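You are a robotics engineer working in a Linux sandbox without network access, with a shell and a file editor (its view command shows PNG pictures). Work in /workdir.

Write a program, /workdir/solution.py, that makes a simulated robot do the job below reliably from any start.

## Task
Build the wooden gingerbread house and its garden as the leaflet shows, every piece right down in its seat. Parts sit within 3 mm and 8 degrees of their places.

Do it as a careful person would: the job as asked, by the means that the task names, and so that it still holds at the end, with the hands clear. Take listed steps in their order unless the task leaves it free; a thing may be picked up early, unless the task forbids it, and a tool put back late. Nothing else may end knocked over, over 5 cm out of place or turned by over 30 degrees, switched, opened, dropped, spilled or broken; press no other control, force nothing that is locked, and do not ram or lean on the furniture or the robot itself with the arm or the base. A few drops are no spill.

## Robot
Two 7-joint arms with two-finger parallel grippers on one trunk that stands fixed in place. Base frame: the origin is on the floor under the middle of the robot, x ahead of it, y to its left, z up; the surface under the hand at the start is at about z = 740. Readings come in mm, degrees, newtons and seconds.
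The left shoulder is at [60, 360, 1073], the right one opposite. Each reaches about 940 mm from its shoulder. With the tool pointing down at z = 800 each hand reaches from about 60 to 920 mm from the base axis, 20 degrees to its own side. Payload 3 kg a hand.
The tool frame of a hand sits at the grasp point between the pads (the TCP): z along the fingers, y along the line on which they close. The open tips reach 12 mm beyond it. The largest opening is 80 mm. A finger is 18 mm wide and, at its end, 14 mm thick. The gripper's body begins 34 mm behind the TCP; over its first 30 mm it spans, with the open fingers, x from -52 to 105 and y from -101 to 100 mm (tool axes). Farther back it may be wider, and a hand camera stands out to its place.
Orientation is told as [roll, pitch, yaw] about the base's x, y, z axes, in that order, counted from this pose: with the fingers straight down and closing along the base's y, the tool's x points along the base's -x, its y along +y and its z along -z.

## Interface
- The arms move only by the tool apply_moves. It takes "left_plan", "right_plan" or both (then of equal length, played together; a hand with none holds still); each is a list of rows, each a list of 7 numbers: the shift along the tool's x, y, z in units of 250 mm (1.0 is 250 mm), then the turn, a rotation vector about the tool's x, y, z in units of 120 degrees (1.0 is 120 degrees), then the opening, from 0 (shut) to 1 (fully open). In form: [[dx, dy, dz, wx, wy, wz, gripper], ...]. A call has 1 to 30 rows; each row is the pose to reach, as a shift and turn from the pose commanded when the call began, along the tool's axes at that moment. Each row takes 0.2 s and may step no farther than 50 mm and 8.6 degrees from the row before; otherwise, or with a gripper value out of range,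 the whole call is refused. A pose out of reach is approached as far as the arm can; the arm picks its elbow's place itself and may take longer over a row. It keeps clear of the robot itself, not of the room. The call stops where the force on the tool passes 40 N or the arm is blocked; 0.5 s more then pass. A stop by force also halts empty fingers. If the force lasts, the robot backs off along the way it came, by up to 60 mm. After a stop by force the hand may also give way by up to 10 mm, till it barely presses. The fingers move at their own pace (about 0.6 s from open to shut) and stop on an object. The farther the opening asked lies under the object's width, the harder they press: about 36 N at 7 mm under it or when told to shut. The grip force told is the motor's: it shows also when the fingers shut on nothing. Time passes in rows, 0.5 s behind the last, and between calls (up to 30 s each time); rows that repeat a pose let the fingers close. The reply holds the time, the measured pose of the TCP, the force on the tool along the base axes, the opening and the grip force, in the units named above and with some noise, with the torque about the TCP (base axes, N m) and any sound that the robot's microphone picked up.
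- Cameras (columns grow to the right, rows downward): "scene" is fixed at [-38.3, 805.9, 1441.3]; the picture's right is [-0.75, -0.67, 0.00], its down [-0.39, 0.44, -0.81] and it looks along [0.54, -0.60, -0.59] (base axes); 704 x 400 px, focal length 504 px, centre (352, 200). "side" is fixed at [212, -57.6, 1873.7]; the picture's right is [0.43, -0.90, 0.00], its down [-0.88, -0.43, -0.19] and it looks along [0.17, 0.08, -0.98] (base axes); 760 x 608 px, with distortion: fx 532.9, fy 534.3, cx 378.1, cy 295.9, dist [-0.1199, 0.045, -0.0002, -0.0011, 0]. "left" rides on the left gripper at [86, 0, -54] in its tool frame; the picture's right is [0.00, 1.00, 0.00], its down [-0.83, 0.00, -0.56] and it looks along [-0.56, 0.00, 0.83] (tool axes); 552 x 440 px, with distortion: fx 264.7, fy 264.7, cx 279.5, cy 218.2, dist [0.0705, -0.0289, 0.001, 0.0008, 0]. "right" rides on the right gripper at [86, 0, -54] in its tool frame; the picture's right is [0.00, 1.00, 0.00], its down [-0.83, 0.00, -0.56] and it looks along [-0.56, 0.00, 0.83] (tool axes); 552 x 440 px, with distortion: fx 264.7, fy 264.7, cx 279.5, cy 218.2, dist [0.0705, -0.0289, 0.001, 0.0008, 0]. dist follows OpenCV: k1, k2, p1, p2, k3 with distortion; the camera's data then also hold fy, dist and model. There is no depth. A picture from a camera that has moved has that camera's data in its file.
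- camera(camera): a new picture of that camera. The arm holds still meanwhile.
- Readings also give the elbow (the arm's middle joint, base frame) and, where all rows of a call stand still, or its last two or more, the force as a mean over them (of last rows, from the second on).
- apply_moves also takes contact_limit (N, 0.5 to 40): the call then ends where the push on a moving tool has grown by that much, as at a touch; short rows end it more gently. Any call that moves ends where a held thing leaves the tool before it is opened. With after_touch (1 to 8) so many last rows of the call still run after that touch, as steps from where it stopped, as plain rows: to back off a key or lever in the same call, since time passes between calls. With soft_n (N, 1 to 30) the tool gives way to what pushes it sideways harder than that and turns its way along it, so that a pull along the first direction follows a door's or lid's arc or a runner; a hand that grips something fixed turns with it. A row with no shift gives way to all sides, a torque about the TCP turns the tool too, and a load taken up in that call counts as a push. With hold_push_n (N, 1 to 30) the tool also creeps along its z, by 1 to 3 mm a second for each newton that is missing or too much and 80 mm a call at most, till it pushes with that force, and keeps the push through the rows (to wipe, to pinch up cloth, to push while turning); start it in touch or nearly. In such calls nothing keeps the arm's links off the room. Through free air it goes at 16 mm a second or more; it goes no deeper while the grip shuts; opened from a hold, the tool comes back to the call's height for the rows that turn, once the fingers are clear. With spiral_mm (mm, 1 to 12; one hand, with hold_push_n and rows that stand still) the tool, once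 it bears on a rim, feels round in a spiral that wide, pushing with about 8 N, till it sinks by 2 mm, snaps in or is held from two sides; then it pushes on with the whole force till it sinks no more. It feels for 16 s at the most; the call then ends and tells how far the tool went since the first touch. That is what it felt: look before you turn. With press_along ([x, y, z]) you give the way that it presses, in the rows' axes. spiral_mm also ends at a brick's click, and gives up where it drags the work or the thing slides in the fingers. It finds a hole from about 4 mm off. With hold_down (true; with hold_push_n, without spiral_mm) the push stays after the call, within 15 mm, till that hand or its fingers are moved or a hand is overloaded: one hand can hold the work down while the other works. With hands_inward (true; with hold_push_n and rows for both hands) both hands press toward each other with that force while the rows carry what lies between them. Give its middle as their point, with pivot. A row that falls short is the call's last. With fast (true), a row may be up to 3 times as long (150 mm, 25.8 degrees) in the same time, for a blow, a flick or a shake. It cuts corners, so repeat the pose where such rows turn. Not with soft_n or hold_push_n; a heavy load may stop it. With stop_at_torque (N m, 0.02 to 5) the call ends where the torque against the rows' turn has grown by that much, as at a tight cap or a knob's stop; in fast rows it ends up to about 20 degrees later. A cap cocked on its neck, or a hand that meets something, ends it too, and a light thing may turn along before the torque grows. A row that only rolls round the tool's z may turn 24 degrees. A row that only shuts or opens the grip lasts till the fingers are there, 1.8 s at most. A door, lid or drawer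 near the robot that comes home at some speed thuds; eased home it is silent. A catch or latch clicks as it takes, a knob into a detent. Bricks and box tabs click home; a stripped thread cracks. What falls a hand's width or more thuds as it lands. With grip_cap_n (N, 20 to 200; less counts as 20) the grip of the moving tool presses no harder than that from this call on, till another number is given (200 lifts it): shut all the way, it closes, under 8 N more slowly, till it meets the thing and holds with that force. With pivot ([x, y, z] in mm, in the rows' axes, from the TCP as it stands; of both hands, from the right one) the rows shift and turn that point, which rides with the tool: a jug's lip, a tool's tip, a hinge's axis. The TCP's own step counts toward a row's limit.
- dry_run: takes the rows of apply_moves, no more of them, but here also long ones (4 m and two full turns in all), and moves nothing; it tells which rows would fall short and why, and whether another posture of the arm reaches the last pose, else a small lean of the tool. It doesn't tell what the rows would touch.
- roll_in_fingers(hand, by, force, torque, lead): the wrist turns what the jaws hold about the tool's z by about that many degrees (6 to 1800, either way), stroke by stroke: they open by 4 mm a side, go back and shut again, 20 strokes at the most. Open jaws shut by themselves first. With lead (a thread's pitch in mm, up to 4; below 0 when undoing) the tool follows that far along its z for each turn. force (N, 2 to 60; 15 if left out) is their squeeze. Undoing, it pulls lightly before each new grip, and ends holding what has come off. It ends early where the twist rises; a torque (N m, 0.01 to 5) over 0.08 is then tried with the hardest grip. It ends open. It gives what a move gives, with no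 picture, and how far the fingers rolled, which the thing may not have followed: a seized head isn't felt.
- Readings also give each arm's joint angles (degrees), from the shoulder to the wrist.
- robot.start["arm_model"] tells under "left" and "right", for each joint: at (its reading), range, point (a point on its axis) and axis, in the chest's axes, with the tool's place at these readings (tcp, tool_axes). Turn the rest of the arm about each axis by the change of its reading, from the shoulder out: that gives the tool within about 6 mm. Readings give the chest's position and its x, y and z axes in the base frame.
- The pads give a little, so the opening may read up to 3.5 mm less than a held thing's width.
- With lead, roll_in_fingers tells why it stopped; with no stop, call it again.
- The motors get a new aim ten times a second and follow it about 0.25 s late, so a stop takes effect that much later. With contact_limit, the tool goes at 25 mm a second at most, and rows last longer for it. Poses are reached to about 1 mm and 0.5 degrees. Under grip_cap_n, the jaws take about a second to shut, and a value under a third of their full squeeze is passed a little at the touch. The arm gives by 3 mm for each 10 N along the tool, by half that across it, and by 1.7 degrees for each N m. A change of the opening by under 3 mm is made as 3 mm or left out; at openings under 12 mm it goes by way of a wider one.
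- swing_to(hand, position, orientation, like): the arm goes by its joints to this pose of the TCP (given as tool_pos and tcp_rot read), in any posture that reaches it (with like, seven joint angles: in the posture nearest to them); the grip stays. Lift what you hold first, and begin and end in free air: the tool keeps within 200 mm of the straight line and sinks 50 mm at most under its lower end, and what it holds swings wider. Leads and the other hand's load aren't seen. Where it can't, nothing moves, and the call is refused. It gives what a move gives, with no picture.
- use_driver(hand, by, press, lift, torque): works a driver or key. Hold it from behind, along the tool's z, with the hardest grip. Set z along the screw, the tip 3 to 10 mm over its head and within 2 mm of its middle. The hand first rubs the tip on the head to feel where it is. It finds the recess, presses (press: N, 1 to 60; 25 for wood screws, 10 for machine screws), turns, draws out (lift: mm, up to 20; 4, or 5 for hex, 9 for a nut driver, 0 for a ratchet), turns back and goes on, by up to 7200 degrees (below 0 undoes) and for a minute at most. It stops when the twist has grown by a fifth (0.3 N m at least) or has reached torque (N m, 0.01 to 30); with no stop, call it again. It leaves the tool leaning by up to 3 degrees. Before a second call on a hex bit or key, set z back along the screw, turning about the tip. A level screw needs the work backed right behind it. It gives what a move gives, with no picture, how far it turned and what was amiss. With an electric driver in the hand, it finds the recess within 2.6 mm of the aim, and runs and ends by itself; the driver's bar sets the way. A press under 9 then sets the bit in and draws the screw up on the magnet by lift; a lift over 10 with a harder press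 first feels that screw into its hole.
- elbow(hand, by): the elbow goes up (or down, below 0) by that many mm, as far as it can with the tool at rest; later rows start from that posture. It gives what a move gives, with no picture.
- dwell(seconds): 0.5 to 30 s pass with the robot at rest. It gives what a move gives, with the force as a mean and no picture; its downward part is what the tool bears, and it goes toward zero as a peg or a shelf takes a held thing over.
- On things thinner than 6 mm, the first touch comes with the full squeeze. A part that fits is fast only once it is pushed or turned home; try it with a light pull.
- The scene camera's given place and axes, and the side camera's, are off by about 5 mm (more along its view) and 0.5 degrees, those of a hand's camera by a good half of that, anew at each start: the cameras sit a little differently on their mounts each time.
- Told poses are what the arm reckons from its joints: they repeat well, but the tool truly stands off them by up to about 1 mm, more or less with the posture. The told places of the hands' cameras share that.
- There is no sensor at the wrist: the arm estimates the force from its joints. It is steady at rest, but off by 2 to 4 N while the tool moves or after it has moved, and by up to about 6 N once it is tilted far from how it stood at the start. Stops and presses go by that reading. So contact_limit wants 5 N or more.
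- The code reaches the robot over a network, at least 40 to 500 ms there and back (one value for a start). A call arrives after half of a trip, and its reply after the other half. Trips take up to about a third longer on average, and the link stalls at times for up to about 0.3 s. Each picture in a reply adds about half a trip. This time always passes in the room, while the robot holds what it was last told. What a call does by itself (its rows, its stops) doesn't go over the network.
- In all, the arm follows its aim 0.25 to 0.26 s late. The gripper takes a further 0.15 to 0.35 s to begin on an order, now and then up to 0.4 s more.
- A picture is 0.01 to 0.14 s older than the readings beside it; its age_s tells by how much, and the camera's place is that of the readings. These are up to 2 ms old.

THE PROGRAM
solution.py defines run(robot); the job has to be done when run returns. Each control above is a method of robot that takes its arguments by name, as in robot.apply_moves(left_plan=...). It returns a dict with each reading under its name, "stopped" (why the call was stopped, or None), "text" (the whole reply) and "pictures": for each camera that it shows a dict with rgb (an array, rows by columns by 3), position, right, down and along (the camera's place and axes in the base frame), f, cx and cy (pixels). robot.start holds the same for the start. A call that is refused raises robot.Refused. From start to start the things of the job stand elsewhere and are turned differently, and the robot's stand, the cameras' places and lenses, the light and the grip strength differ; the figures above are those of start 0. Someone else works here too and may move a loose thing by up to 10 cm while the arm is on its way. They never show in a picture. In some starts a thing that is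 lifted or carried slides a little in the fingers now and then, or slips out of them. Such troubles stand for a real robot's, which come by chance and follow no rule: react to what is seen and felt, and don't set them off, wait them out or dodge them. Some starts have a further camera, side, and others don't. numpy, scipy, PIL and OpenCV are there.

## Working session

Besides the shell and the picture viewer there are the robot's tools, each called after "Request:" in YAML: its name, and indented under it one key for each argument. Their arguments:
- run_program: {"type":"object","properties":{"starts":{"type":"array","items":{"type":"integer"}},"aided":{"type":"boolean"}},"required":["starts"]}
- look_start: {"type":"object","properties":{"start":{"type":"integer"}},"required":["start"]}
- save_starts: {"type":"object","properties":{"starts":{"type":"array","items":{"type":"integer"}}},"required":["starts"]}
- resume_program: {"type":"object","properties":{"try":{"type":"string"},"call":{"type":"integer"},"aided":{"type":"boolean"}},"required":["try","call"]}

Start 0 reads:
t: 0.0
left_tool_pos: [533.3, 96.2, 1008.4]
left_tcp_rot: [0.0, -0.1, 0.0]
left_ft_force: [0.0, 0.0, 0.0]
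left_wrist_torque: [0.0, 0.0, 0.0]
left_width: 80.1
left_grip_force: 0.0
left_joint angles: [21.8, 3.0, 7.4, 124.6, -0.5, 52.3, 29.5]
left_elbow: [147.0, 314.0, 1384.0]
right_tool_pos: [535.0, -359.6, 994.9]
right_tcp_rot: [0.0, 0.0, 0.1]
right_ft_force: [0.0, 0.0, 0.0]
right_wrist_torque: [0.0, 0.0, 0.0]
right_width: 80.1
right_grip_force: 0.0
right_joint angles: [-0.7, -6.6, 0.7, 138.4, 0.1, 48.2, -0.2]
right_elbow: [106.0, -360.1, 1395.9]
chest position: [0.3, -0.1, 1073.0]
chest axes: [[1.0, 0.0004, 0.0], [-0.0004, 1.0, 0.0], [0.0, 0.0, 1.0]]
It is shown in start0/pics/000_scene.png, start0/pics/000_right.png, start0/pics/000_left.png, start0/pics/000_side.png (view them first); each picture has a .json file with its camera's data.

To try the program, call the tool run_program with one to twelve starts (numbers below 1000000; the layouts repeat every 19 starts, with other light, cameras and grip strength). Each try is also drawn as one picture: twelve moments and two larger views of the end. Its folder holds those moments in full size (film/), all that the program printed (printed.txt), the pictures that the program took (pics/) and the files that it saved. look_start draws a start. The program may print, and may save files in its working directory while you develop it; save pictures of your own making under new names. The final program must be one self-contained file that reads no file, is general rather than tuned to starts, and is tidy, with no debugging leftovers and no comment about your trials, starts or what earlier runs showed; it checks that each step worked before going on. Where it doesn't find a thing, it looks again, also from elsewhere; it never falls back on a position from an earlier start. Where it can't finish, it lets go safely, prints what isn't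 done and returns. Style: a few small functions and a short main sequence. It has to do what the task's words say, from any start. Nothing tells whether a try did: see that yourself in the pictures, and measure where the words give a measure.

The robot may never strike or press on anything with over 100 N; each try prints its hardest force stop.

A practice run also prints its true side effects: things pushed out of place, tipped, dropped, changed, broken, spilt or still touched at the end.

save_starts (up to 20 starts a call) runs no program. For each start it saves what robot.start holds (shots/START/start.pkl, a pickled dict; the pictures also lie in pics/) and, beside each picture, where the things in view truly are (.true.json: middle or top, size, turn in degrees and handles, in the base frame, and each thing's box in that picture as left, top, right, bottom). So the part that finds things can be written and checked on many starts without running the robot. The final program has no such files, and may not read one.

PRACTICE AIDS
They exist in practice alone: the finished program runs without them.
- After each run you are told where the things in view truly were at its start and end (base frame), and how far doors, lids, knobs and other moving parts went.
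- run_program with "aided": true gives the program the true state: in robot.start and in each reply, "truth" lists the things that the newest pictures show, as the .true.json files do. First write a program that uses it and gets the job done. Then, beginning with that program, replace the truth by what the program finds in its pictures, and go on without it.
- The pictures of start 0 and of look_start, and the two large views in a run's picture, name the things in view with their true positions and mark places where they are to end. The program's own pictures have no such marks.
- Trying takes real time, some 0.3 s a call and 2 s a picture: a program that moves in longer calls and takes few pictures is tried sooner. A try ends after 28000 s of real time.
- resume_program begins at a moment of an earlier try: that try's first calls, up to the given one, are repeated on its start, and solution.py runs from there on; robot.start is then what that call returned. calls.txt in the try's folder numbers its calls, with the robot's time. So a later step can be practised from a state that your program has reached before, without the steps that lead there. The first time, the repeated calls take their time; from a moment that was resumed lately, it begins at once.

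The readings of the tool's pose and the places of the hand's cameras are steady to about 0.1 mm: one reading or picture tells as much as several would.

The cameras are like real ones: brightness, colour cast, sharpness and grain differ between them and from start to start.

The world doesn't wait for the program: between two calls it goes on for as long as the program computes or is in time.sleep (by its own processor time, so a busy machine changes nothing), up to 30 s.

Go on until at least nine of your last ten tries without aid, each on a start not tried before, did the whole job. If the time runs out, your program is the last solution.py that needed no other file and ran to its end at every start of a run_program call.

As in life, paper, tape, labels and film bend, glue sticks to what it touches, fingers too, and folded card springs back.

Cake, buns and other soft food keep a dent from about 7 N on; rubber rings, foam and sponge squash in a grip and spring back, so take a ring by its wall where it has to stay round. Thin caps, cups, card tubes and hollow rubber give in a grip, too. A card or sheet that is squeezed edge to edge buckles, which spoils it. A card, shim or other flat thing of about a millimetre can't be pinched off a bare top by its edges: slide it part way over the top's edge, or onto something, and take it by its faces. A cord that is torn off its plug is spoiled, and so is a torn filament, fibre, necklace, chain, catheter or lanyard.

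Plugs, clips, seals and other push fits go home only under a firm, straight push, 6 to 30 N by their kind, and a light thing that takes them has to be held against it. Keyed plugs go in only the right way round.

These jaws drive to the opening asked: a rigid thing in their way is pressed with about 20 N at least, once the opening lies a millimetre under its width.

```bash
cd /workdir; ls -laR . | head -60; nproc; free -g; python3 -c "import numpy, scipy, cv2, PIL, sys; print(sys.version, numpy.__version__, scipy.__version__, cv2.__version__, PIL.__version__)"; pip list 2>/dev/null
```

```text
.:
total 16
drwxr-xr-x  4 agent agent 4096 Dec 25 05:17 .
drwxr-xr-x 22 root  root  4096 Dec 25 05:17 ..
drwxr-xr-x  2 agent agent 4096 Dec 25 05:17 pics
drwxr-xr-x  3 agent agent 4096 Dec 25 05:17 start0

./pics:
total 8
drwxr-xr-x 2 agent agent 4096 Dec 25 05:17 .
drwxr-xr-x 4 agent agent 4096 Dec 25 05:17 ..

./start0:
total 12
drwxr-xr-x 3 agent agent 4096 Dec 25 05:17 .
drwxr-xr-x 4 agent agent 4096 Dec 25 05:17 ..
drwxr-xr-x 2 agent agent 4096 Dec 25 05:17 pics

./start0/pics:
total 1620
drwxr-xr-x 2 agent agent   4096 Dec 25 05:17 .
drwxr-xr-x 3 agent agent   4096 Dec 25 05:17 ..
-rw-r--r-- 1 agent agent    271 Jan  1  1970 000_left.json
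-rw-r--r-- 1 agent agent 312522 Jan  1  1970 000_left.png
-rw-r--r-- 1 agent agent    270 Jan  1  1970 000_right.json
-rw-r--r-- 1 agent agent 277350 Jan  1  1970 000_right.png
-rw-r--r-- 1 agent agent    194 Jan  1  1970 000_scene.json
-rw-r--r-- 1 agent agent 375185 Jan  1  1970 000_scene.png
-rw-r--r-- 1 agent agent    274 Jan  1  1970 000_side.json
-rw-r--r-- 1 agent agent 662440 Jan  1  1970 000_side.png
2
               total        used        free      shared  buff/cache   available
Mem:               3           0           3           0           0           3
Swap:              0           0           0
3.13.15 (main, Aug  5 2026, 12:25:43) [GCC 15.3.0] 2.3.5 1.16.1 4.12.0 12.3.0
```

View /workdir/start0/pics/000_scene.png

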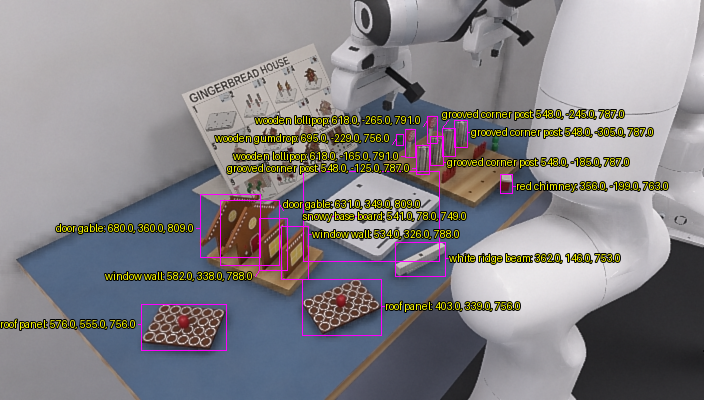

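View /workdir/start0/pics/000_right.png

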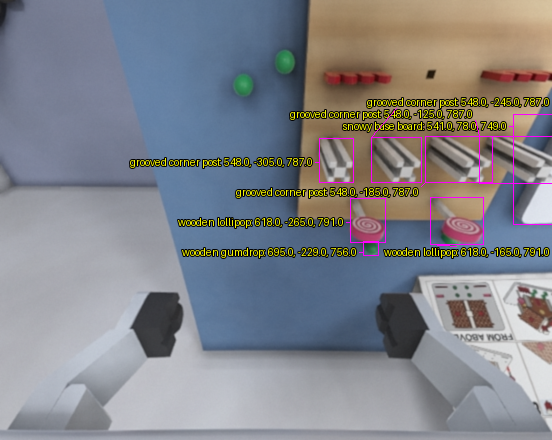

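View /workdir/start0/pics/000_left.png

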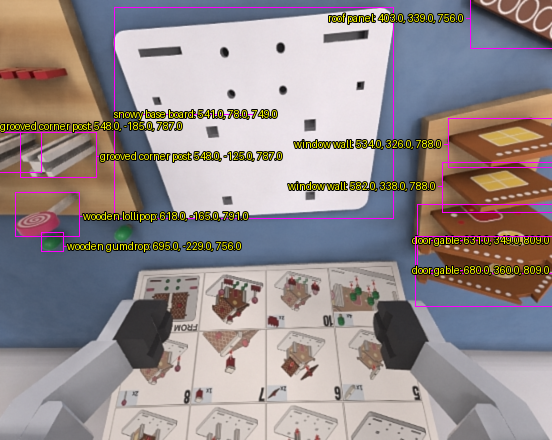

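View /workdir/start0/pics/000_side.png

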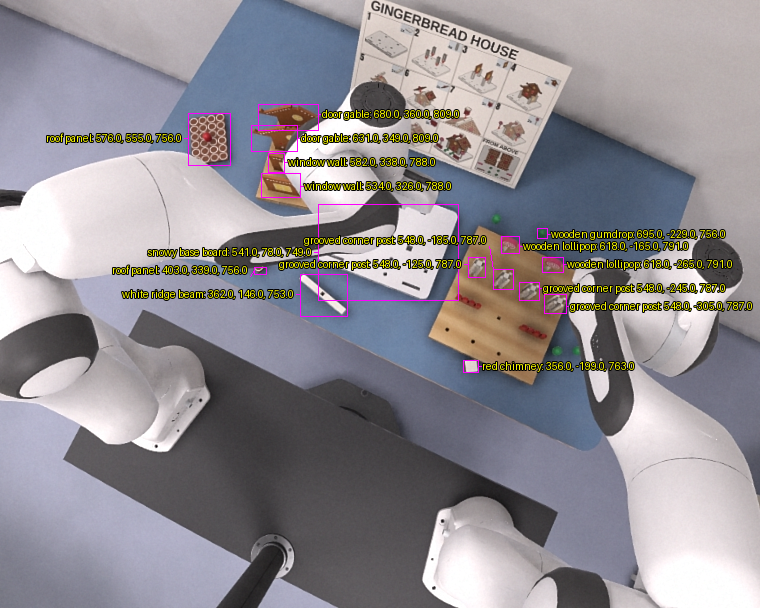

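Request:
save_starts:
  starts: [0,1,2,3,4,5,6,7,8,9,10,11,12,13,14,15,16,17,18]

```text
shots/0: start.pkl, pics/000_scene.true.json, pics/000_right.true.json, pics/000_left.true.json, pics/000_side.true.json
shots/1: start.pkl, pics/000_scene.true.json, pics/000_right.true.json, pics/000_left.true.json, pics/000_side.true.json
shots/2: start.pkl, pics/000_scene.true.json, pics/000_right.true.json, pics/000_left.true.json, pics/000_side.true.json
shots/3: start.pkl, pics/000_scene.true.json, pics/000_right.true.json, pics/000_left.true.json, pics/000_side.true.json
shots/4: start.pkl, pics/000_scene.true.json, pics/000_right.true.json, pics/000_left.true.json, pics/000_side.true.json
shots/5: start.pkl, pics/000_scene.true.json, pics/000_right.true.json, pics/000_left.true.json, pics/000_side.true.json
shots/6: start.pkl, pics/000_scene.true.json, pics/000_right.true.json, pics/000_left.true.json, pics/000_side.true.json
shots/7: start.pkl, pics/000_scene.true.json, pics/000_right.true.json, pics/000_left.true.json, pics/000_side.true.json
shots/8: start.pkl, pics/000_scene.true.json, pics/000_right.true.json, pics/000_left.true.json, pics/000_side.true.json
shots/9: start.pkl, pics/000_scene.true.json, pics/000_right.true.json, pics/000_left.true.json, pics/000_side.true.json
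shots/10: start.pkl, pics/000_scene.true.json, pics/000_right.true.json, pics/000_left.true.json, pics/000_side.true.json
shots/11: start.pkl, pics/000_scene.true.json, pics/000_right.true.json, pics/000_left.true.json, pics/000_side.true.json
shots/12: start.pkl, pics/000_scene.true.json, pics/000_right.true.json, pics/000_left.true.json, pics/000_side.true.json
shots/13: start.pkl, pics/000_scene.true.json, pics/000_right.true.json, pics/000_left.true.json, pics/000_side.true.json
shots/14: start.pkl, pics/000_scene.true.json, pics/000_right.true.json, pics/000_left.true.json, pics/000_side.true.json
shots/15: start.pkl, pics/000_scene.true.json, pics/000_right.true.json, pics/000_left.true.json, pics/000_side.true.json
shots/16: start.pkl, pics/000_scene.true.json, pics/000_right.true.json, pics/000_left.true.json, pics/000_side.true.json
shots/17: start.pkl, pics/000_scene.true.json, pics/000_right.true.json, pics/000_left.true.json, pics/000_side.true.json
shots/18: start.pkl, pics/000_scene.true.json, pics/000_right.true.json, pics/000_left.true.json, pics/000_side.true.json
```

```bash
cd /workdir; cat start0/pics/*.json; ls -R shots | head -40
```

```text
{"position": [447.0, 97.2, 1062.1], "right": [0.0007, 1.0, -0.0006], "down": [0.8264, -0.0002, 0.5631], "along": [0.5631, -0.0009, -0.8264], "f": 264.7, "cx": 279.5, "cy": 218.2, "fy": 264.7, "dist": [0.0705, -0.0289, 0.001, 0.0008, 0], "model": "radial", "age_s": 0.086}{"position": [448.6, -360.1, 1050.0], "right": [-0.001, 1.0, 0.0001], "down": [0.8273, 0.0008, 0.5618], "along": [0.5618, 0.0007, -0.8273], "f": 264.7, "cx": 279.5, "cy": 218.2, "fy": 264.7, "dist": [0.0705, -0.0289, 0.001, 0.0008, 0], "model": "radial", "age_s": 0.092}{"position": [-38.3, 805.9, 1441.3], "right": [-0.7462, -0.6657, 0.0], "down":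 [-0.39, 0.4372, -0.8104], "along": [0.5395, -0.6047, -0.5859], "f": 504.5, "cx": 352.0, "cy": 200.0, "age_s": 0.07}{"position": [212.0, -57.6, 1873.7], "right": [0.4347, -0.9006, 0.0], "down": [-0.8842, -0.4268, -0.1899], "along": [0.171, 0.0825, -0.9818], "f": 532.9, "cx": 378.1, "cy": 295.9, "fy": 534.3, "dist": [-0.1199, 0.045, -0.0002, -0.0011, 0], "model": "radial", "age_s": 0.099}shots:
0
1
10
11
12
13
14
15
16
17
18
2
3
4
5
6
7
8
9

shots/0:
pics
start.pkl

shots/0/pics:
000_left.json
000_left.png
000_left.true.json
000_right.json
000_right.png
000_right.true.json
000_scene.json
000_scene.png
000_scene.true.json
000_side.json
000_side.png
000_side.true.json

shots/1:
```

```bash
cd /workdir; for c in scene left right side; do echo == $c; cat shots/0/pics/000_$c.true.json; echo; done; python3 -c "
import pickle
s=pickle.load(open('shots/0/start.pkl','rb'))
for k,v in s.items():
    if k=='pictures':
        for c,p in v.items(): print(c,{a:(b if a!='rgb' else b.shape) for a,b in p.items()})
    else: print(k,':',v)
"
```

```text
== scene
{"time_s": 0.0, "things": [{"name": "snowy base board", "centre": [541.0, 78.0, 749.0], "size": [260.0, 210.0, 18.0], "yaw": -86.0, "tilt": 0, "foot_top_z": [740.0, 758.0], "box": [303, 171, 439, 261]}, {"name": "grooved corner post", "centre": [548.0, -125.0, 787.0], "size": [20.0, 20.0, 82.0], "yaw": -90.0, "tilt": 0, "foot_top_z": [745.0, 828.0], "box": [416, 145, 429, 174]}, {"name": "grooved corner post", "centre": [548.0, -185.0, 787.0], "size": [20.0, 20.0, 82.0], "yaw": -90.0, "tilt": 0, "foot_top_z": [745.0, 828.0], "box": [430, 136, 443, 165]}, {"name": "grooved corner post", "centre": [548.0, -245.0, 787.0], "size": [20.0, 20.0, 82.0], "yaw": -90.0, "tilt": 0, "foot_top_z": [745.0, 828.0], "box": [442, 128, 455, 156]},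 {"name": "grooved corner post", "centre": [548.0, -305.0, 787.0], "size": [20.0, 20.0, 82.0], "yaw": -90.0, "tilt": 0, "foot_top_z": [745.0, 828.0], "box": [454, 120, 467, 147]}, {"name": "window wall", "centre": [534.0, 326.0, 788.0], "size": [79.0, 6.0, 86.0], "yaw": -77.0, "tilt": 0, "foot_top_z": [745.0, 831.0], "box": [281, 226, 308, 279]}, {"name": "window wall", "centre": [582.0, 338.0, 788.0], "size": [79.0, 6.0, 86.0], "yaw": -77.0, "tilt": 0, "foot_top_z": [745.0, 831.0], "box": [259, 218, 287, 270]}, {"name": "door gable", "centre": [631.0, 349.0, 809.0], "size": [180.0, 6.0, 128.0], "yaw": -77.0, "tilt": 0, "foot_top_z": [745.0, 872.0], "box": [220, 200, 279, 265]}, {"name": "door gable", "centre": [680.0, 360.0, 809.0], "size": [180.0, 6.0, 128.0], "yaw": -77.0, "tilt": 0, "foot_top_z": [745.0, 872.0], "box": [200, 194, 260, 257]}, {"name": "white ridge beam", "centre": [362.0, 146.0, 753.0], "size": [14.0, 120.0, 26.0], "yaw": -14.0, "tilt": 0, "foot_top_z": [740.0, 766.0], "box": [395, 242, 445, 276]}, {"name": "roof panel", "centre": [403.0, 339.0, 756.0], "size": [84.0, 120.0, 32.0], "yaw": -19.0, "tilt": 0, "foot_top_z": [740.0, 772.0], "box": [302, 279, 381, 335]}, {"name": "roof panel", "centre": [576.0, 555.0, 756.0], "size": [84.0, 120.0, 32.0], "yaw": -56.0, "tilt": 0, "foot_top_z": [740.0, 772.0], "box": [141, 304, 226, 350]}, {"name": "red chimney", "centre": [356.0, -199.0, 763.0], "size": [24.0, 24.0, 46.0], "yaw": -59.0, "tilt": 0, "foot_top_z": [740.0, 786.0], "box": [500, 174, 512, 193]}, {"name": "wooden lollipop", "centre": [618.0, -165.0, 791.0], "size": [34.0, 10.0, 92.0], "yaw": -90.0, "tilt": 0, "foot_top_z": [745.0, 837.0], "box": [405, 129, 415, 157]}, {"name": "wooden lollipop", "centre": [618.0, -265.0, 791.0], "size": [34.0, 10.0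, 92.0], "yaw": -90.0, "tilt": 0, "foot_top_z": [745.0, 837.0], "box": [427, 116, 437, 143]}, {"name": "wooden gumdrop", "centre": [695.0, -229.0, 756.0], "size": [18.0, 18.0, 32.0], "yaw": -172.0, "tilt": 0, "foot_top_z": [740.0, 773.0], "box": [396, 134, 403, 145]}]}
== left
{"time_s": 0.0, "things": [{"name": "snowy base board", "centre": [541.0, 78.0, 749.0], "size": [260.0, 210.0, 18.0], "yaw": -86.0, "tilt": 0, "foot_top_z": [740.0, 758.0], "box": [114, 7, 393, 218]}, {"name": "grooved corner post", "centre": [548.0, -125.0, 787.0], "size": [20.0, 20.0, 82.0], "yaw": -90.0, "tilt": 0, "foot_top_z": [745.0, 828.0], "box": [20, 132, 96, 177]}, {"name": "grooved corner post", "centre": [548.0, -185.0, 787.0], "size": [20.0, 20.0, 82.0], "yaw": -90.0, "tilt": 0, "foot_top_z": [745.0, 828.0], "box": [-2, 132, 41, 172]}, {"name": "grooved corner post", "centre": [548.0, -245.0, 787.0], "size": [20.0, 20.0, 82.0], "yaw": -90.0, "tilt": 0, "foot_top_z": [745.0, 828.0]}, {"name": "grooved corner post", "centre": [548.0, -305.0, 787.0], "size": [20.0, 20.0, 82.0], "yaw": -90.0, "tilt": 0, "foot_top_z": [745.0, 828.0]}, {"name": "window wall", "centre": [534.0, 326.0, 788.0], "size": [79.0, 6.0, 86.0], "yaw": -77.0, "tilt": 0, "foot_top_z": [745.0, 831.0], "box": [448, 118, 563, 167]}, {"name": "window wall", "centre": [582.0, 338.0, 788.0], "size": [79.0, 6.0, 86.0], "yaw": -77.0, "tilt": 0, "foot_top_z": [745.0, 831.0], "box": [442, 162, 563, 212]}, {"name": "door gable", "centre": [631.0, 349.0, 809.0], "size": [180.0, 6.0, 128.0], "yaw": -77.0, "tilt": 0, "foot_top_z": [745.0, 872.0], "box": [417, 204, 563, 273]}, {"name": "door gable", "centre": [680.0, 360.0, 809.0], "size": [180.0, 6.0, 128.0], "yaw": -77.0, "tilt": 0, "foot_top_z": [745.0, 872.0], "box": [415, 236, 563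, 306]}, {"name": "white ridge beam", "centre": [362.0, 146.0, 753.0], "size": [14.0, 120.0, 26.0], "yaw": -14.0, "tilt": 0, "foot_top_z": [740.0, 766.0]}, {"name": "roof panel", "centre": [403.0, 339.0, 756.0], "size": [84.0, 120.0, 32.0], "yaw": -19.0, "tilt": 0, "foot_top_z": [740.0, 772.0], "box": [470, -8, 562, 48]}, {"name": "roof panel", "centre": [576.0, 555.0, 756.0], "size": [84.0, 120.0, 32.0], "yaw": -56.0, "tilt": 0, "foot_top_z": [740.0, 772.0]}, {"name": "red chimney", "centre": [356.0, -199.0, 763.0], "size": [24.0, 24.0, 46.0], "yaw": -59.0, "tilt": 0, "foot_top_z": [740.0, 786.0]}, {"name": "wooden lollipop", "centre": [618.0, -165.0, 791.0], "size": [34.0, 10.0, 92.0], "yaw": -90.0, "tilt": 0, "foot_top_z": [745.0, 837.0], "box": [15, 192, 79, 236]}, {"name": "wooden lollipop", "centre": [618.0, -265.0, 791.0], "size": [34.0, 10.0, 92.0], "yaw": -90.0, "tilt": 0, "foot_top_z": [745.0, 837.0]}, {"name": "wooden gumdrop", "centre": [695.0, -229.0, 756.0], "size": [18.0, 18.0, 32.0], "yaw": -172.0, "tilt": 0, "foot_top_z": [740.0, 773.0], "box": [41, 232, 63, 251]}]}
== right
{"time_s": 0.0, "things": [{"name": "snowy base board", "centre": [541.0, 78.0, 749.0], "size": [260.0, 210.0, 18.0], "yaw": -86.0, "tilt": 0, "foot_top_z": [740.0, 758.0], "box": [513, 114, 563, 224]}, {"name": "grooved corner post", "centre": [548.0, -125.0, 787.0], "size": [20.0, 20.0, 82.0], "yaw": -90.0, "tilt": 0, "foot_top_z": [745.0, 828.0], "box": [479, 136, 562, 183]}, {"name": "grooved corner post", "centre": [548.0, -185.0, 787.0], "size": [20.0, 20.0, 82.0], "yaw": -90.0, "tilt": 0, "foot_top_z": [745.0, 828.0], "box": [425, 136, 492, 182]}, {"name": "grooved corner post", "centre": [548.0, -245.0, 787.0], "size": [20.0, 20.0, 82.0], "yaw": -90.0, "tilt": 0, "foot_top_z":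 [745.0, 828.0], "box": [371, 137, 421, 182]}, {"name": "grooved corner post", "centre": [548.0, -305.0, 787.0], "size": [20.0, 20.0, 82.0], "yaw": -90.0, "tilt": 0, "foot_top_z": [745.0, 828.0], "box": [319, 138, 353, 182]}, {"name": "window wall", "centre": [534.0, 326.0, 788.0], "size": [79.0, 6.0, 86.0], "yaw": -77.0, "tilt": 0, "foot_top_z": [745.0, 831.0]}, {"name": "window wall", "centre": [582.0, 338.0, 788.0], "size": [79.0, 6.0, 86.0], "yaw": -77.0, "tilt": 0, "foot_top_z": [745.0, 831.0]}, {"name": "door gable", "centre": [631.0, 349.0, 809.0], "size": [180.0, 6.0, 128.0], "yaw": -77.0, "tilt": 0, "foot_top_z": [745.0, 872.0]}, {"name": "door gable", "centre": [680.0, 360.0, 809.0], "size": [180.0, 6.0, 128.0], "yaw": -77.0, "tilt": 0, "foot_top_z": [745.0, 872.0]}, {"name": "white ridge beam", "centre": [362.0, 146.0, 753.0], "size": [14.0, 120.0, 26.0], "yaw": -14.0, "tilt": 0, "foot_top_z": [740.0, 766.0]}, {"name": "roof panel", "centre": [403.0, 339.0, 756.0], "size": [84.0, 120.0, 32.0], "yaw": -19.0, "tilt": 0, "foot_top_z": [740.0, 772.0]}, {"name": "roof panel", "centre": [576.0, 555.0, 756.0], "size": [84.0, 120.0, 32.0], "yaw": -56.0, "tilt": 0, "foot_top_z": [740.0, 772.0]}, {"name": "red chimney", "centre": [356.0, -199.0, 763.0], "size": [24.0, 24.0, 46.0], "yaw": -59.0, "tilt": 0, "foot_top_z": [740.0, 786.0]}, {"name": "wooden lollipop", "centre": [618.0, -165.0, 791.0], "size": [34.0, 10.0, 92.0], "yaw": -90.0, "tilt": 0, "foot_top_z": [745.0, 837.0], "box": [430, 197, 483, 244]}, {"name": "wooden lollipop", "centre": [618.0, -265.0, 791.0], "size": [34.0, 10.0, 92.0], "yaw": -90.0, "tilt": 0, "foot_top_z": [745.0, 837.0], "box": [350, 198, 385, 242]}, {"name": "wooden gumdrop", "centre": [695.0, -229.0, 756.0], "size": [18.0, 18.0, 32.0], "yaw":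 -172.0, "tilt": 0, "foot_top_z": [740.0, 773.0], "box": [363, 241, 378, 255]}]}
== side
{"time_s": 0.0, "things": [{"name": "snowy base board", "centre": [541.0, 78.0, 749.0], "size": [260.0, 210.0, 18.0], "yaw": -86.0, "tilt": 0, "foot_top_z": [740.0, 758.0], "box": [318, 204, 458, 300]}, {"name": "grooved corner post", "centre": [548.0, -125.0, 787.0], "size": [20.0, 20.0, 82.0], "yaw": -90.0, "tilt": 0, "foot_top_z": [745.0, 828.0], "box": [468, 257, 485, 277]}, {"name": "grooved corner post", "centre": [548.0, -185.0, 787.0], "size": [20.0, 20.0, 82.0], "yaw": -90.0, "tilt": 0, "foot_top_z": [745.0, 828.0], "box": [493, 269, 513, 289]}, {"name": "grooved corner post", "centre": [548.0, -245.0, 787.0], "size": [20.0, 20.0, 82.0], "yaw": -90.0, "tilt": 0, "foot_top_z": [745.0, 828.0], "box": [519, 282, 539, 300]}, {"name": "grooved corner post", "centre": [548.0, -305.0, 787.0], "size": [20.0, 20.0, 82.0], "yaw": -90.0, "tilt": 0, "foot_top_z": [745.0, 828.0], "box": [544, 294, 566, 313]}, {"name": "window wall", "centre": [534.0, 326.0, 788.0], "size": [79.0, 6.0, 86.0], "yaw": -77.0, "tilt": 0, "foot_top_z": [745.0, 831.0], "box": [261, 173, 300, 197]}, {"name": "window wall", "centre": [582.0, 338.0, 788.0], "size": [79.0, 6.0, 86.0], "yaw": -77.0, "tilt": 0, "foot_top_z": [745.0, 831.0], "box": [268, 153, 284, 172]}, {"name": "door gable", "centre": [631.0, 349.0, 809.0], "size": [180.0, 6.0, 128.0], "yaw": -77.0, "tilt": 0, "foot_top_z": [745.0, 872.0], "box": [251, 125, 297, 151]}, {"name": "door gable", "centre": [680.0, 360.0, 809.0], "size": [180.0, 6.0, 128.0], "yaw": -77.0, "tilt": 0, "foot_top_z": [745.0, 872.0], "box": [258, 104, 318, 130]}, {"name": "white ridge beam", "centre": [362.0, 146.0, 753.0], "size": [14.0, 120.0, 26.0], "yaw": -14.0, "tilt": 0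, "foot_top_z": [740.0, 766.0], "box": [300, 274, 347, 316]}, {"name": "roof panel", "centre": [403.0, 339.0, 756.0], "size": [84.0, 120.0, 32.0], "yaw": -19.0, "tilt": 0, "foot_top_z": [740.0, 772.0], "box": [254, 267, 266, 274]}, {"name": "roof panel", "centre": [576.0, 555.0, 756.0], "size": [84.0, 120.0, 32.0], "yaw": -56.0, "tilt": 0, "foot_top_z": [740.0, 772.0], "box": [188, 113, 230, 165]}, {"name": "red chimney", "centre": [356.0, -199.0, 763.0], "size": [24.0, 24.0, 46.0], "yaw": -59.0, "tilt": 0, "foot_top_z": [740.0, 786.0], "box": [463, 360, 478, 372]}, {"name": "wooden lollipop", "centre": [618.0, -165.0, 791.0], "size": [34.0, 10.0, 92.0], "yaw": -90.0, "tilt": 0, "foot_top_z": [745.0, 837.0], "box": [501, 236, 519, 253]}, {"name": "wooden lollipop", "centre": [618.0, -265.0, 791.0], "size": [34.0, 10.0, 92.0], "yaw": -90.0, "tilt": 0, "foot_top_z": [745.0, 837.0], "box": [542, 257, 563, 272]}, {"name": "wooden gumdrop", "centre": [695.0, -229.0, 756.0], "size": [18.0, 18.0, 32.0], "yaw": -172.0, "tilt": 0, "foot_top_z": [740.0, 773.0], "box": [537, 228, 547, 238]}]}
stopped : None
text : t: 0.0
left_tool_pos: [533.3, 96.2, 1008.4]
left_tcp_rot: [0.0, -0.1, 0.0]
left_ft_force: [0.0, 0.0, 0.0]
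left_wrist_torque: [0.0, 0.0, 0.0]
left_width: 80.1
left_grip_force: 0.0
left_joint angles: [21.8, 3.0, 7.4, 124.6, -0.5, 52.3, 29.5]
left_elbow: [147.0, 314.0, 1384.0]
right_tool_pos: [535.0, -359.6, 994.9]
right_tcp_rot: [0.0, 0.0, 0.1]
right_ft_force: [0.0, 0.0, 0.0]
right_wrist_torque: [0.0, 0.0, 0.0]
right_width: 80.1
right_grip_force: 0.0
right_joint angles: [-0.7, -6.6, 0.7, 138.4, 0.1, 48.2, -0.2]
right_elbow: [106.0, -360.1, 1395.9]
chest position: [0.3, -0.1, 1073.0]
chest axes: [[1.0, 0.0004, 0.0], [-0.0004, 1.0, 0.0], [0.0, 0.0, 1.0]]
t : 0.0
left_tool_pos : [533.3, 96.2, 1008.4]
left_tcp_rot : [0.0, -0.1, 0.0]
left_ft_force : [0.0, 0.0, 0.0]
left_wrist_torque : [0.0, 0.0, 0.0]
left_width : 80.1
left_grip_force : 0.0
left_joint angles : [21.8, 3.0, 7.4, 124.6, -0.5, 52.3, 29.5]
left_elbow : [147.0, 314.0, 1384.0]
right_tool_pos : [535.0, -359.6, 994.9]
right_tcp_rot : [0.0, 0.0, 0.1]
right_ft_force : [0.0, 0.0, 0.0]
right_wrist_torque : [0.0, 0.0, 0.0]
right_width : 80.1
right_grip_force : 0.0
right_joint angles : [-0.7, -6.6, 0.7, 138.4, 0.1, 48.2, -0.2]
right_elbow : [106.0, -360.1, 1395.9]
chest position : [0.3, -0.1, 1073.0]
chest axes : [[1.0, 0.0004, 0.0], [-0.0004, 1.0, 0.0], [0.0, 0.0, 1.0]]
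scene {'position': array([ -38.3,  805.9, 1441.3]), 'right': array([-0.7462, -0.6657,  0.    ]), 'down': array([-0.39  ,  0.4372, -0.8104]), 'along': array([ 0.5395, -0.6047, -0.5859]), 'f': 504.5, 'cx': 352.0, 'cy': 200.0, 'age_s': 0.07, 'rgb': (400, 704, 3)}
right {'position': array([ 448.6, -360.1, 1050. ]), 'right': array([-1.e-03,  1.e+00,  1.e-04]), 'down': array([8.273e-01, 8.000e-04, 5.618e-01]), 'along': array([ 5.618e-01,  7.000e-04, -8.273e-01]), 'f': 264.7, 'cx': 279.5, 'cy': 218.2, 'fy': 264.7, 'dist': array([ 0.0705, -0.0289,  0.001 ,  0.0008,  0.    ]), 'model': 'radial', 'age_s': 0.092, 'rgb': (440, 552, 3)}
left {'position': array([ 447. ,   97.2, 1062.1]), 'right': array([ 7.e-04,  1.e+00, -6.e-04]), 'down': array([ 8.264e-01, -2.000e-04,  5.631e-01]), 'along': array([ 0.5631, -0.0009, -0.8264]), 'f': 264.7, 'cx': 279.5, 'cy': 218.2, 'fy': 264.7, 'dist': array([ 0.0705, -0.0289,  0.001 ,  0.0008,  0.    ]), 'model': 'radial', 'age_s': 0.086, 'rgb': (440, 552, 3)}
side {'position': array([ 212. ,  -57.6, 1873.7]), 'right': array([ 0.4347, -0.9006,  0.    ]), 'down': array([-0.8842, -0.4268, -0.1899]), 'along': array([ 0.171 ,  0.0825, -0.9818]), 'f': 532.9, 'cx': 378.1, 'cy': 295.9, 'fy': 534.3, 'dist': array([-0.1199,  0.045 , -0.0002, -0.0011,  0.    ]), 'model': 'radial', 'age_s': 0.099, 'rgb': (608, 760, 3)}
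arm_model : {'left': {'at': [21.78, 3.04, 7.43, 124.59, -0.52, 52.3, 29.48], 'range': [[-164.0, 164.0], [-99.0, 99.0], [-164.0, 164.0], [6.0, 174.0], [-164.0, 164.0], [-33.0, 179.0], [-209.0, 119.0]], 'point': [[60.0, 360.0, 0.0], [60.0, 360.0, 0.0], [75.5, 353.8, 315.6], [147.5, 313.6, 311.2], [456.4, 139.6, 142.3], [456.4, 139.6, 142.3], [533.1, 96.2, 35.4]], 'axis': [[0.0, 0.0, -1.0], [0.371, 0.9286, 0.0], [-0.0492, 0.0197, -0.9986], [0.4878, 0.8729, -0.0069], [-0.6895, 0.3901, 0.6102], [0.4927, 0.8702, 0.0003], [-0.0016, 0.0006, 1.0]], 'slides': [False, False, False, False, False, False, False], 'tcp': [533.3, 96.1, -64.6], 'tool_axes': [[-1.0, 0.0006, -0.0016], [0.0006, 1.0, -0.0006], [0.0016, -0.0006, -1.0]]}, 'right': {'at': [-0.71, -6.58, 0.71, 138.37, 0.12, 48.19, -0.15], 'range': [[-164.0, 164.0], [-99.0, 99.0], [-164.0, 164.0], [6.0, 174.0], [-164.0, 164.0], [-33.0, 179.0], [-209.0, 119.0]], 'point': [[60.0, -360.0, 0.0], [60.0, -360.0, 0.0], [23.8, -359.6, 313.9], [105.7, -359.5, 323.4], [447.0, -359.8, 129.0], [447.0, -359.8, 129.0], [535.1, -360.0, 22.0]], 'axis': [[0.0, 0.0, 1.0], [0.0124, 0.9999, 0.0], [-0.1146, 0.0014, 0.9934], [0.0001, 1.0, -0.0014], [0.7456, -0.001, -0.6664], [0.0014, 1.0, 0.0001], [0.0003, 0.0001, -1.0]], 'slides': [False, False, False, False, False, False, False], 'tcp': [535.1, -359.9, -78.0], 'tool_axes': [[-1.0, -0.0013, -0.0003], [-0.0013, 1.0, 0.0001], [0.0003, 0.0001, -1.0]]}}
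```

```bash
cd /workdir; python3 -c "
import json,pickle
for i in range(19):
    s=pickle.load(open(f'shots/{i}/start.pkl','rb'))
    t=json.load(open(f'shots/{i}/pics/000_scene.true.json'))['things']
    print(i, list(s['pictures']), s['left_tool_pos'], s['right_tool_pos'], s['chest position'])
    for x in t: print('    ',x['name'],x['centre'],x['size'],x['yaw'],x['tilt'])
" | head -150
python3 -c "
import cv2,numpy as np
ims=[cv2.imread(f'/workdir/shots/{i}/pics/000_scene.png') for i in range(19)]
print([i.shape for i in ims])
ims=[cv2.resize(i,(704,400)) for i in ims]
ims.append(ims[0]*0)
for k in range(0,20,4):
    cv2.imwrite(f'/workdir/pics/m{k}.png',np.vstack([np.hstack(ims[k:k+2]),np.hstack(ims[k+2:k+4])]))
"
```

```text
0 ['scene', 'right', 'left', 'side'] [533.3, 96.2, 1008.4] [535.0, -359.6, 994.9] [0.3, -0.1, 1073.0]
     snowy base board [541.0, 78.0, 749.0] [260.0, 210.0, 18.0] -86.0 0
     grooved corner post [548.0, -125.0, 787.0] [20.0, 20.0, 82.0] -90.0 0
     grooved corner post [548.0, -185.0, 787.0] [20.0, 20.0, 82.0] -90.0 0
     grooved corner post [548.0, -245.0, 787.0] [20.0, 20.0, 82.0] -90.0 0
     grooved corner post [548.0, -305.0, 787.0] [20.0, 20.0, 82.0] -90.0 0
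     window wall [534.0, 326.0, 788.0] [79.0, 6.0, 86.0] -77.0 0
     window wall [582.0, 338.0, 788.0] [79.0, 6.0, 86.0] -77.0 0
     door gable [631.0, 349.0, 809.0] [180.0, 6.0, 128.0] -77.0 0
     door gable [680.0, 360.0, 809.0] [180.0, 6.0, 128.0] -77.0 0
     white ridge beam [362.0, 146.0, 753.0] [14.0, 120.0, 26.0] -14.0 0
     roof panel [403.0, 339.0, 756.0] [84.0, 120.0, 32.0] -19.0 0
     roof panel [576.0, 555.0, 756.0] [84.0, 120.0, 32.0] -56.0 0
     red chimney [356.0, -199.0, 763.0] [24.0, 24.0, 46.0] -59.0 0
     wooden lollipop [618.0, -165.0, 791.0] [34.0, 10.0, 92.0] -90.0 0
     wooden lollipop [618.0, -265.0, 791.0] [34.0, 10.0, 92.0] -90.0 0
     wooden gumdrop [695.0, -229.0, 756.0] [18.0, 18.0, 32.0] -172.0 0
1 ['scene', 'right', 'left', 'side'] [545.0, 187.3, 1025.7] [490.4, -235.8, 1075.7] [0.1, 0.1, 1073.0]
     snowy base board [673.0, 49.0, 749.0] [260.0, 210.0, 18.0] -179.0 0
     grooved corner post [603.0, -188.0, 787.0] [20.0, 20.0, 82.0] -94.0 0
     grooved corner post [600.0, -247.0, 787.0] [20.0, 20.0, 82.0] -94.0 0
     grooved corner post [596.0, -307.0, 787.0] [20.0, 20.0, 82.0] -94.0 0
     grooved corner post [592.0, -367.0, 787.0] [20.0, 20.0, 82.0] -94.0 0
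     window wall [621.0, 364.0, 788.0] [79.0, 6.0, 86.0] -107.0 0
     window wall [668.0, 350.0, 788.0] [79.0, 6.0, 86.0] -107.0 0
     door gable [716.0, 335.0, 809.0] [180.0, 6.0, 128.0] -107.0 0
     door gable [764.0, 321.0, 809.0] [180.0, 6.0, 128.0] -107.0 0
     white ridge beam [471.0, 16.0, 753.0] [14.0, 120.0, 26.0] -178.0 0
     roof panel [469.0, 281.0, 756.0] [84.0, 120.0, 32.0] -156.0 0
     roof panel [486.0, 442.0, 756.0] [84.0, 120.0, 32.0] 160.0 0
     red chimney [428.0, -23.0, 763.0] [24.0, 24.0, 46.0] 139.0 0
     wooden lollipop [671.0, -232.0, 791.0] [34.0, 10.0, 92.0] -94.0 0
     wooden lollipop [665.0, -332.0, 791.0] [34.0, 10.0, 92.0] -94.0 0
     wooden gumdrop [430.0, 143.0, 756.0] [18.0, 18.0, 32.0] 87.0 0
2 ['scene', 'right', 'left', 'side'] [408.3, 42.4, 1049.8] [481.8, -483.4, 994.2] [0.0, -0.3, 1073.0]
     snowy base board [578.0, 30.0, 749.0] [260.0, 210.0, 18.0] -90.0 0
     grooved corner post [600.0, -203.0, 787.0] [20.0, 20.0, 82.0] -90.0 0
     grooved corner post [600.0, -263.0, 787.0] [20.0, 20.0, 82.0] -90.0 0
     grooved corner post [599.0, -323.0, 787.0] [20.0, 20.0, 82.0] -90.0 0
     grooved corner post [599.0, -383.0, 787.0] [20.0, 20.0, 82.0] -90.0 0
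     window wall [576.0, 315.0, 788.0] [79.0, 6.0, 86.0] -94.0 0
     window wall [626.0, 311.0, 788.0] [79.0, 6.0, 86.0] -94.0 0
     door gable [676.0, 308.0, 809.0] [180.0, 6.0, 128.0] -94.0 0
     door gable [726.0, 305.0, 809.0] [180.0, 6.0, 128.0] -94.0 0
     white ridge beam [412.0, 60.0, 753.0] [14.0, 120.0, 26.0] 161.0 0
     roof panel [419.0, 251.0, 756.0] [84.0, 120.0, 32.0] -4.0 0
     roof panel [473.0, 426.0, 756.0] [84.0, 120.0, 32.0] 14.0 0
     red chimney [391.0, -356.0, 763.0] [24.0, 24.0, 46.0] -127.0 0
     wooden lollipop [670.0, -244.0, 791.0] [34.0, 10.0, 92.0] -90.0 0
     wooden lollipop [669.0, -344.0, 791.0] [34.0, 10.0, 92.0] -90.0 0
     wooden gumdrop [559.0, -138.0, 756.0] [18.0, 18.0, 32.0] 45.0 0
3 ['scene', 'right', 'left', 'side'] [671.5, 13.0, 984.1] [534.0, -406.9, 1065.3] [0.1, 0.0, 1073.0]
     snowy base board [628.0, -70.0, 749.0] [260.0, 210.0, 18.0] -90.0 0
     grooved corner post [662.0, -276.0, 787.0] [20.0, 20.0, 82.0] -90.0 0
     grooved corner post [662.0, -336.0, 787.0] [20.0, 20.0, 82.0] -90.0 0
     grooved corner post [663.0, -396.0, 787.0] [20.0, 20.0, 82.0] -90.0 0
     grooved corner post [663.0, -456.0, 787.0] [20.0, 20.0, 82.0] -90.0 0
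     window wall [598.0, 261.0, 788.0] [79.0, 6.0, 86.0] -104.0 0
     window wall [647.0, 249.0, 788.0] [79.0, 6.0, 86.0] -104.0 0
     door gable [695.0, 237.0, 809.0] [180.0, 6.0, 128.0] -104.0 0
     door gable [744.0, 225.0, 809.0] [180.0, 6.0, 128.0] -104.0 0
     white ridge beam [455.0, -23.0, 753.0] [14.0, 120.0, 26.0] 158.0 0
     roof panel [490.0, 138.0, 756.0] [84.0, 120.0, 32.0] -2.0 0
     roof panel [472.0, 301.0, 756.0] [84.0, 120.0, 32.0] 108.0 0
     red chimney [747.0, -522.0, 751.0] [24.0, 24.0, 46.0] 55.0 86
     wooden lollipop [732.0, -316.0, 791.0] [34.0, 10.0, 92.0] -90.0 0
     wooden lollipop [733.0, -416.0, 791.0] [34.0, 10.0, 92.0] -90.0 0
     wooden gumdrop [621.0, -229.0, 756.0] [18.0, 18.0, 32.0] -62.0 0
4 ['scene', 'right', 'left', 'side'] [644.0, 233.5, 1044.1] [480.4, -342.0, 1039.4] [0.1, -0.0, 1073.0]
     snowy base board [643.0, 85.0, 749.0] [260.0, 210.0, 18.0] -88.0 0
     grooved corner post [672.0, -112.0, 787.0] [20.0, 20.0, 82.0] -96.0 0
     grooved corner post [666.0, -172.0, 787.0] [20.0, 20.0, 82.0] -96.0 0
     grooved corner post [660.0, -232.0, 787.0] [20.0, 20.0, 82.0] -96.0 0
     grooved corner post [654.0, -292.0, 787.0] [20.0, 20.0, 82.0] -96.0 0
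     window wall [628.0, 369.0, 788.0] [79.0, 6.0, 86.0] -87.0 0
     window wall [678.0, 372.0, 788.0] [79.0, 6.0, 86.0] -87.0 0
     door gable [728.0, 374.0, 809.0] [180.0, 6.0, 128.0] -87.0 0
     door gable [778.0, 377.0, 809.0] [180.0, 6.0, 128.0] -87.0 0
     white ridge beam [477.0, 116.0, 753.0] [14.0, 120.0, 26.0] -161.0 0
     roof panel [485.0, 338.0, 756.0] [84.0, 120.0, 32.0] -15.0 0
     roof panel [508.0, 482.0, 756.0] [84.0, 120.0, 32.0] 70.0 0
     red chimney [548.0, -375.0, 763.0] [24.0, 24.0, 46.0] 111.0 0
     wooden lollipop [738.0, -159.0, 791.0] [34.0, 10.0, 92.0] -96.0 0
     wooden lollipop [728.0, -259.0, 791.0] [34.0, 10.0, 92.0] -96.0 0
     wooden gumdrop [628.0, -401.0, 756.0] [18.0, 18.0, 32.0] -104.0 0
5 ['scene', 'right', 'left', 'side'] [494.2, 143.0, 988.6] [522.9, -324.5, 1048.3] [0.0, -0.1, 1073.0]
     snowy base board [525.0, 136.0, 749.0] [260.0, 210.0, 18.0] 12.0 0
     grooved corner post [478.0, -63.0, 787.0] [20.0, 20.0, 82.0] -88.0 0
     grooved corner post [479.0, -123.0, 787.0] [20.0, 20.0, 82.0] -88.0 0
     grooved corner post [481.0, -183.0, 787.0] [20.0, 20.0, 82.0] -88.0 0
     grooved corner post [483.0, -243.0, 787.0] [20.0, 20.0, 82.0] -88.0 0
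     window wall [489.0, 409.0, 788.0] [79.0, 6.0, 86.0] -98.0 0
     window wall [538.0, 402.0, 788.0] [79.0, 6.0, 86.0] -98.0 0
     door gable [587.0, 394.0, 809.0] [180.0, 6.0, 128.0] -98.0 0
     door gable [637.0, 387.0, 809.0] [180.0, 6.0, 128.0] -98.0 0
     white ridge beam [285.0, 155.0, 753.0] [14.0, 120.0, 26.0] 174.0 0
     roof panel [313.0, 303.0, 756.0] [84.0, 120.0, 32.0] 0.0 0
     roof panel [442.0, 617.0, 756.0] [84.0, 120.0, 32.0] -39.0 0
     red chimney [448.0, -367.0, 763.0] [24.0, 24.0, 46.0] 35.0 0
     wooden lollipop [549.0, -101.0, 791.0] [34.0, 10.0, 92.0] -88.0 0
     wooden lollipop [552.0, -201.0, 791.0] [34.0, 10.0, 92.0] -88.0 0
     wooden gumdrop [617.0, -79.0, 756.0] [18.0, 18.0, 32.0] -1.0 0
6 ['scene', 'right', 'left', 'side'] [530.0, 25.5, 999.5] [510.9, -465.5, 1012.5] [-0.2, -0.1, 1072.9]
     snowy base board [535.0, -92.0, 749.0] [260.0, 210.0, 18.0] -88.0 0
     grooved corner post [548.0, -275.0, 787.0] [20.0, 20.0, 82.0] -90.0 0
     grooved corner post [548.0, -335.0, 787.0] [20.0, 20.0, 82.0] -90.0 0
     grooved corner post [548.0, -395.0, 787.0] [20.0, 20.0, 82.0] -90.0 0
     grooved corner post [548.0, -455.0, 787.0] [20.0, 20.0, 82.0] -90.0 0
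     window wall [515.0, 162.0, 788.0] [79.0, 6.0, 86.0] -77.0 0
     window wall [564.0, 173.0, 788.0] [79.0, 6.0, 86.0] -77.0 0
     door gable [613.0, 185.0, 809.0] [180.0, 6.0, 128.0] -77.0 0
     door gable [661.0, 196.0, 809.0] [180.0, 6.0, 128.0] -77.0 0
     white ridge beam [378.0, -166.0, 753.0] [14.0, 120.0, 26.0] -155.0 0
     roof panel [376.0, 140.0, 756.0] [84.0, 120.0, 32.0] -90.0 0
     roof panel [518.0, 386.0, 756.0] [84.0, 120.0, 32.0] -135.0 0
     red chimney [706.0, -87.0, 763.0] [24.0, 24.0, 46.0] -50.0 0
     wooden lollipop [618.0, -315.0, 791.0] [34.0, 10.0, 92.0] -90.0 0
     wooden lollipop [618.0, -415.0, 791.0] [34.0, 10.0, 92.0] -90.0 0
     wooden gumdrop [469.0, -526.0, 756.0] [18.0, 18.0, 32.0] 8.0 0
7 ['scene', 'right', 'left', 'side'] [406.3, 56.0, 1047.6] [413.8, -380.3, 1023.1] [-0.2, 0.0, 1072.9]
     snowy base board [677.0, -24.0, 749.0] [260.0, 210.0, 18.0] -92.0 0
     grooved corner post [638.0, -271.0, 787.0] [20.0, 20.0, 82.0] -93.0 0
     grooved corner post [635.0, -331.0, 787.0] [20.0, 20.0, 82.0] -93.0 0
     grooved corner post [631.0, -391.0, 787.0] [20.0, 20.0, 82.0] -93.0 0
     grooved corner post [628.0, -451.0, 787.0] [20.0, 20.0, 82.0] -93.0 0
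     window wall [595.0, 263.0, 788.0] [79.0, 6.0, 86.0] -93.0 0
     window wall [645.0, 261.0, 788.0] [79.0, 6.0, 86.0] -93.0 0
     door gable [695.0, 258.0, 809.0] [180.0, 6.0, 128.0] -93.0 0
     door gable [745.0, 256.0, 809.0] [180.0, 6.0, 128.0] -93.0 0
     white ridge beam [428.0, -231.0, 753.0] [14.0, 120.0, 26.0] 179.0 0
     roof panel [473.0, 228.0, 756.0] [84.0, 120.0, 32.0] -103.0 0
     roof panel [553.0, 420.0, 756.0] [84.0, 120.0, 32.0] 144.0 0
     red chimney [508.0, -8.0, 763.0] [24.0, 24.0, 46.0] -180.0 0
     wooden lollipop [706.0, -316.0, 791.0] [34.0, 10.0, 92.0] -93.0 0
     wooden lollipop [700.0, -415.0, 791.0] [34.0, 10.0, 92.0] -93.0 0
     wooden gumdrop [856.0, -403.0, 756.0] [18.0, 18.0, 32.0] 72.0 0
8 ['scene', 'right', 'left', 'side'] [687.7, 110.2, 1065.4] [469.1, -396.1, 989.6] [0.0, -0.0, 1073.0]
     snowy base board [601.0, 30.0, 749.0] [260.0, 210.0, 18.0] -89.0 0
     grooved corner post [631.0, -239.0, 787.0] [20.0, 20.0, 82.0] -108.0 0
     grooved corner post [612.0, -296.0, 787.0] [20.0, 20.0, 82.0] -108.0 0
     grooved corner post [593.0, -353.0, 787.0] [20.0, 20.0, 82.0] -108.0 0
     grooved corner post [574.0, -410.0, 787.0] [20.0, 20.0, 82.0] -108.0 0
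     window wall [606.0, 339.0, 788.0] [79.0, 6.0, 86.0] -94.0 0
     window wall [656.0, 335.0, 788.0] [79.0, 6.0, 86.0] -94.0 0
     door gable [706.0, 332.0, 809.0] [180.0, 6.0, 128.0] -94.0 0
     door gable [756.0, 329.0, 809.0] [180.0, 6.0, 128.0] -94.0 0
     white ridge beam [409.0, 37.0, 753.0] [14.0, 120.0, 26.0] -167.0 0
     roof panel [466.0, 261.0, 756.0] [84.0, 120.0, 32.0] 153.0 0
     roof panel [501.0, 490.0, 756.0] [84.0, 120.0, 32.0] -127.0 0
     red chimney [624.0, -503.0, 751.0] [24.0, 24.0, 46.0] -87.0 86
[(400, 704, 3), (400, 704, 3), (400, 704, 3), (400, 704, 3), (400, 704, 3), (400, 704, 3), (400, 704, 3), (400, 704, 3), (400, 704, 3), (400, 704, 3), (400, 704, 3), (400, 704, 3), (400, 704, 3), (400, 704, 3), (400, 704, 3), (400, 704, 3), (400, 704, 3), (400, 704, 3), (400, 704, 3)]Exception ignored on flushing sys.stdout:
BrokenPipeError: [Errno 32] Broken pipe
```

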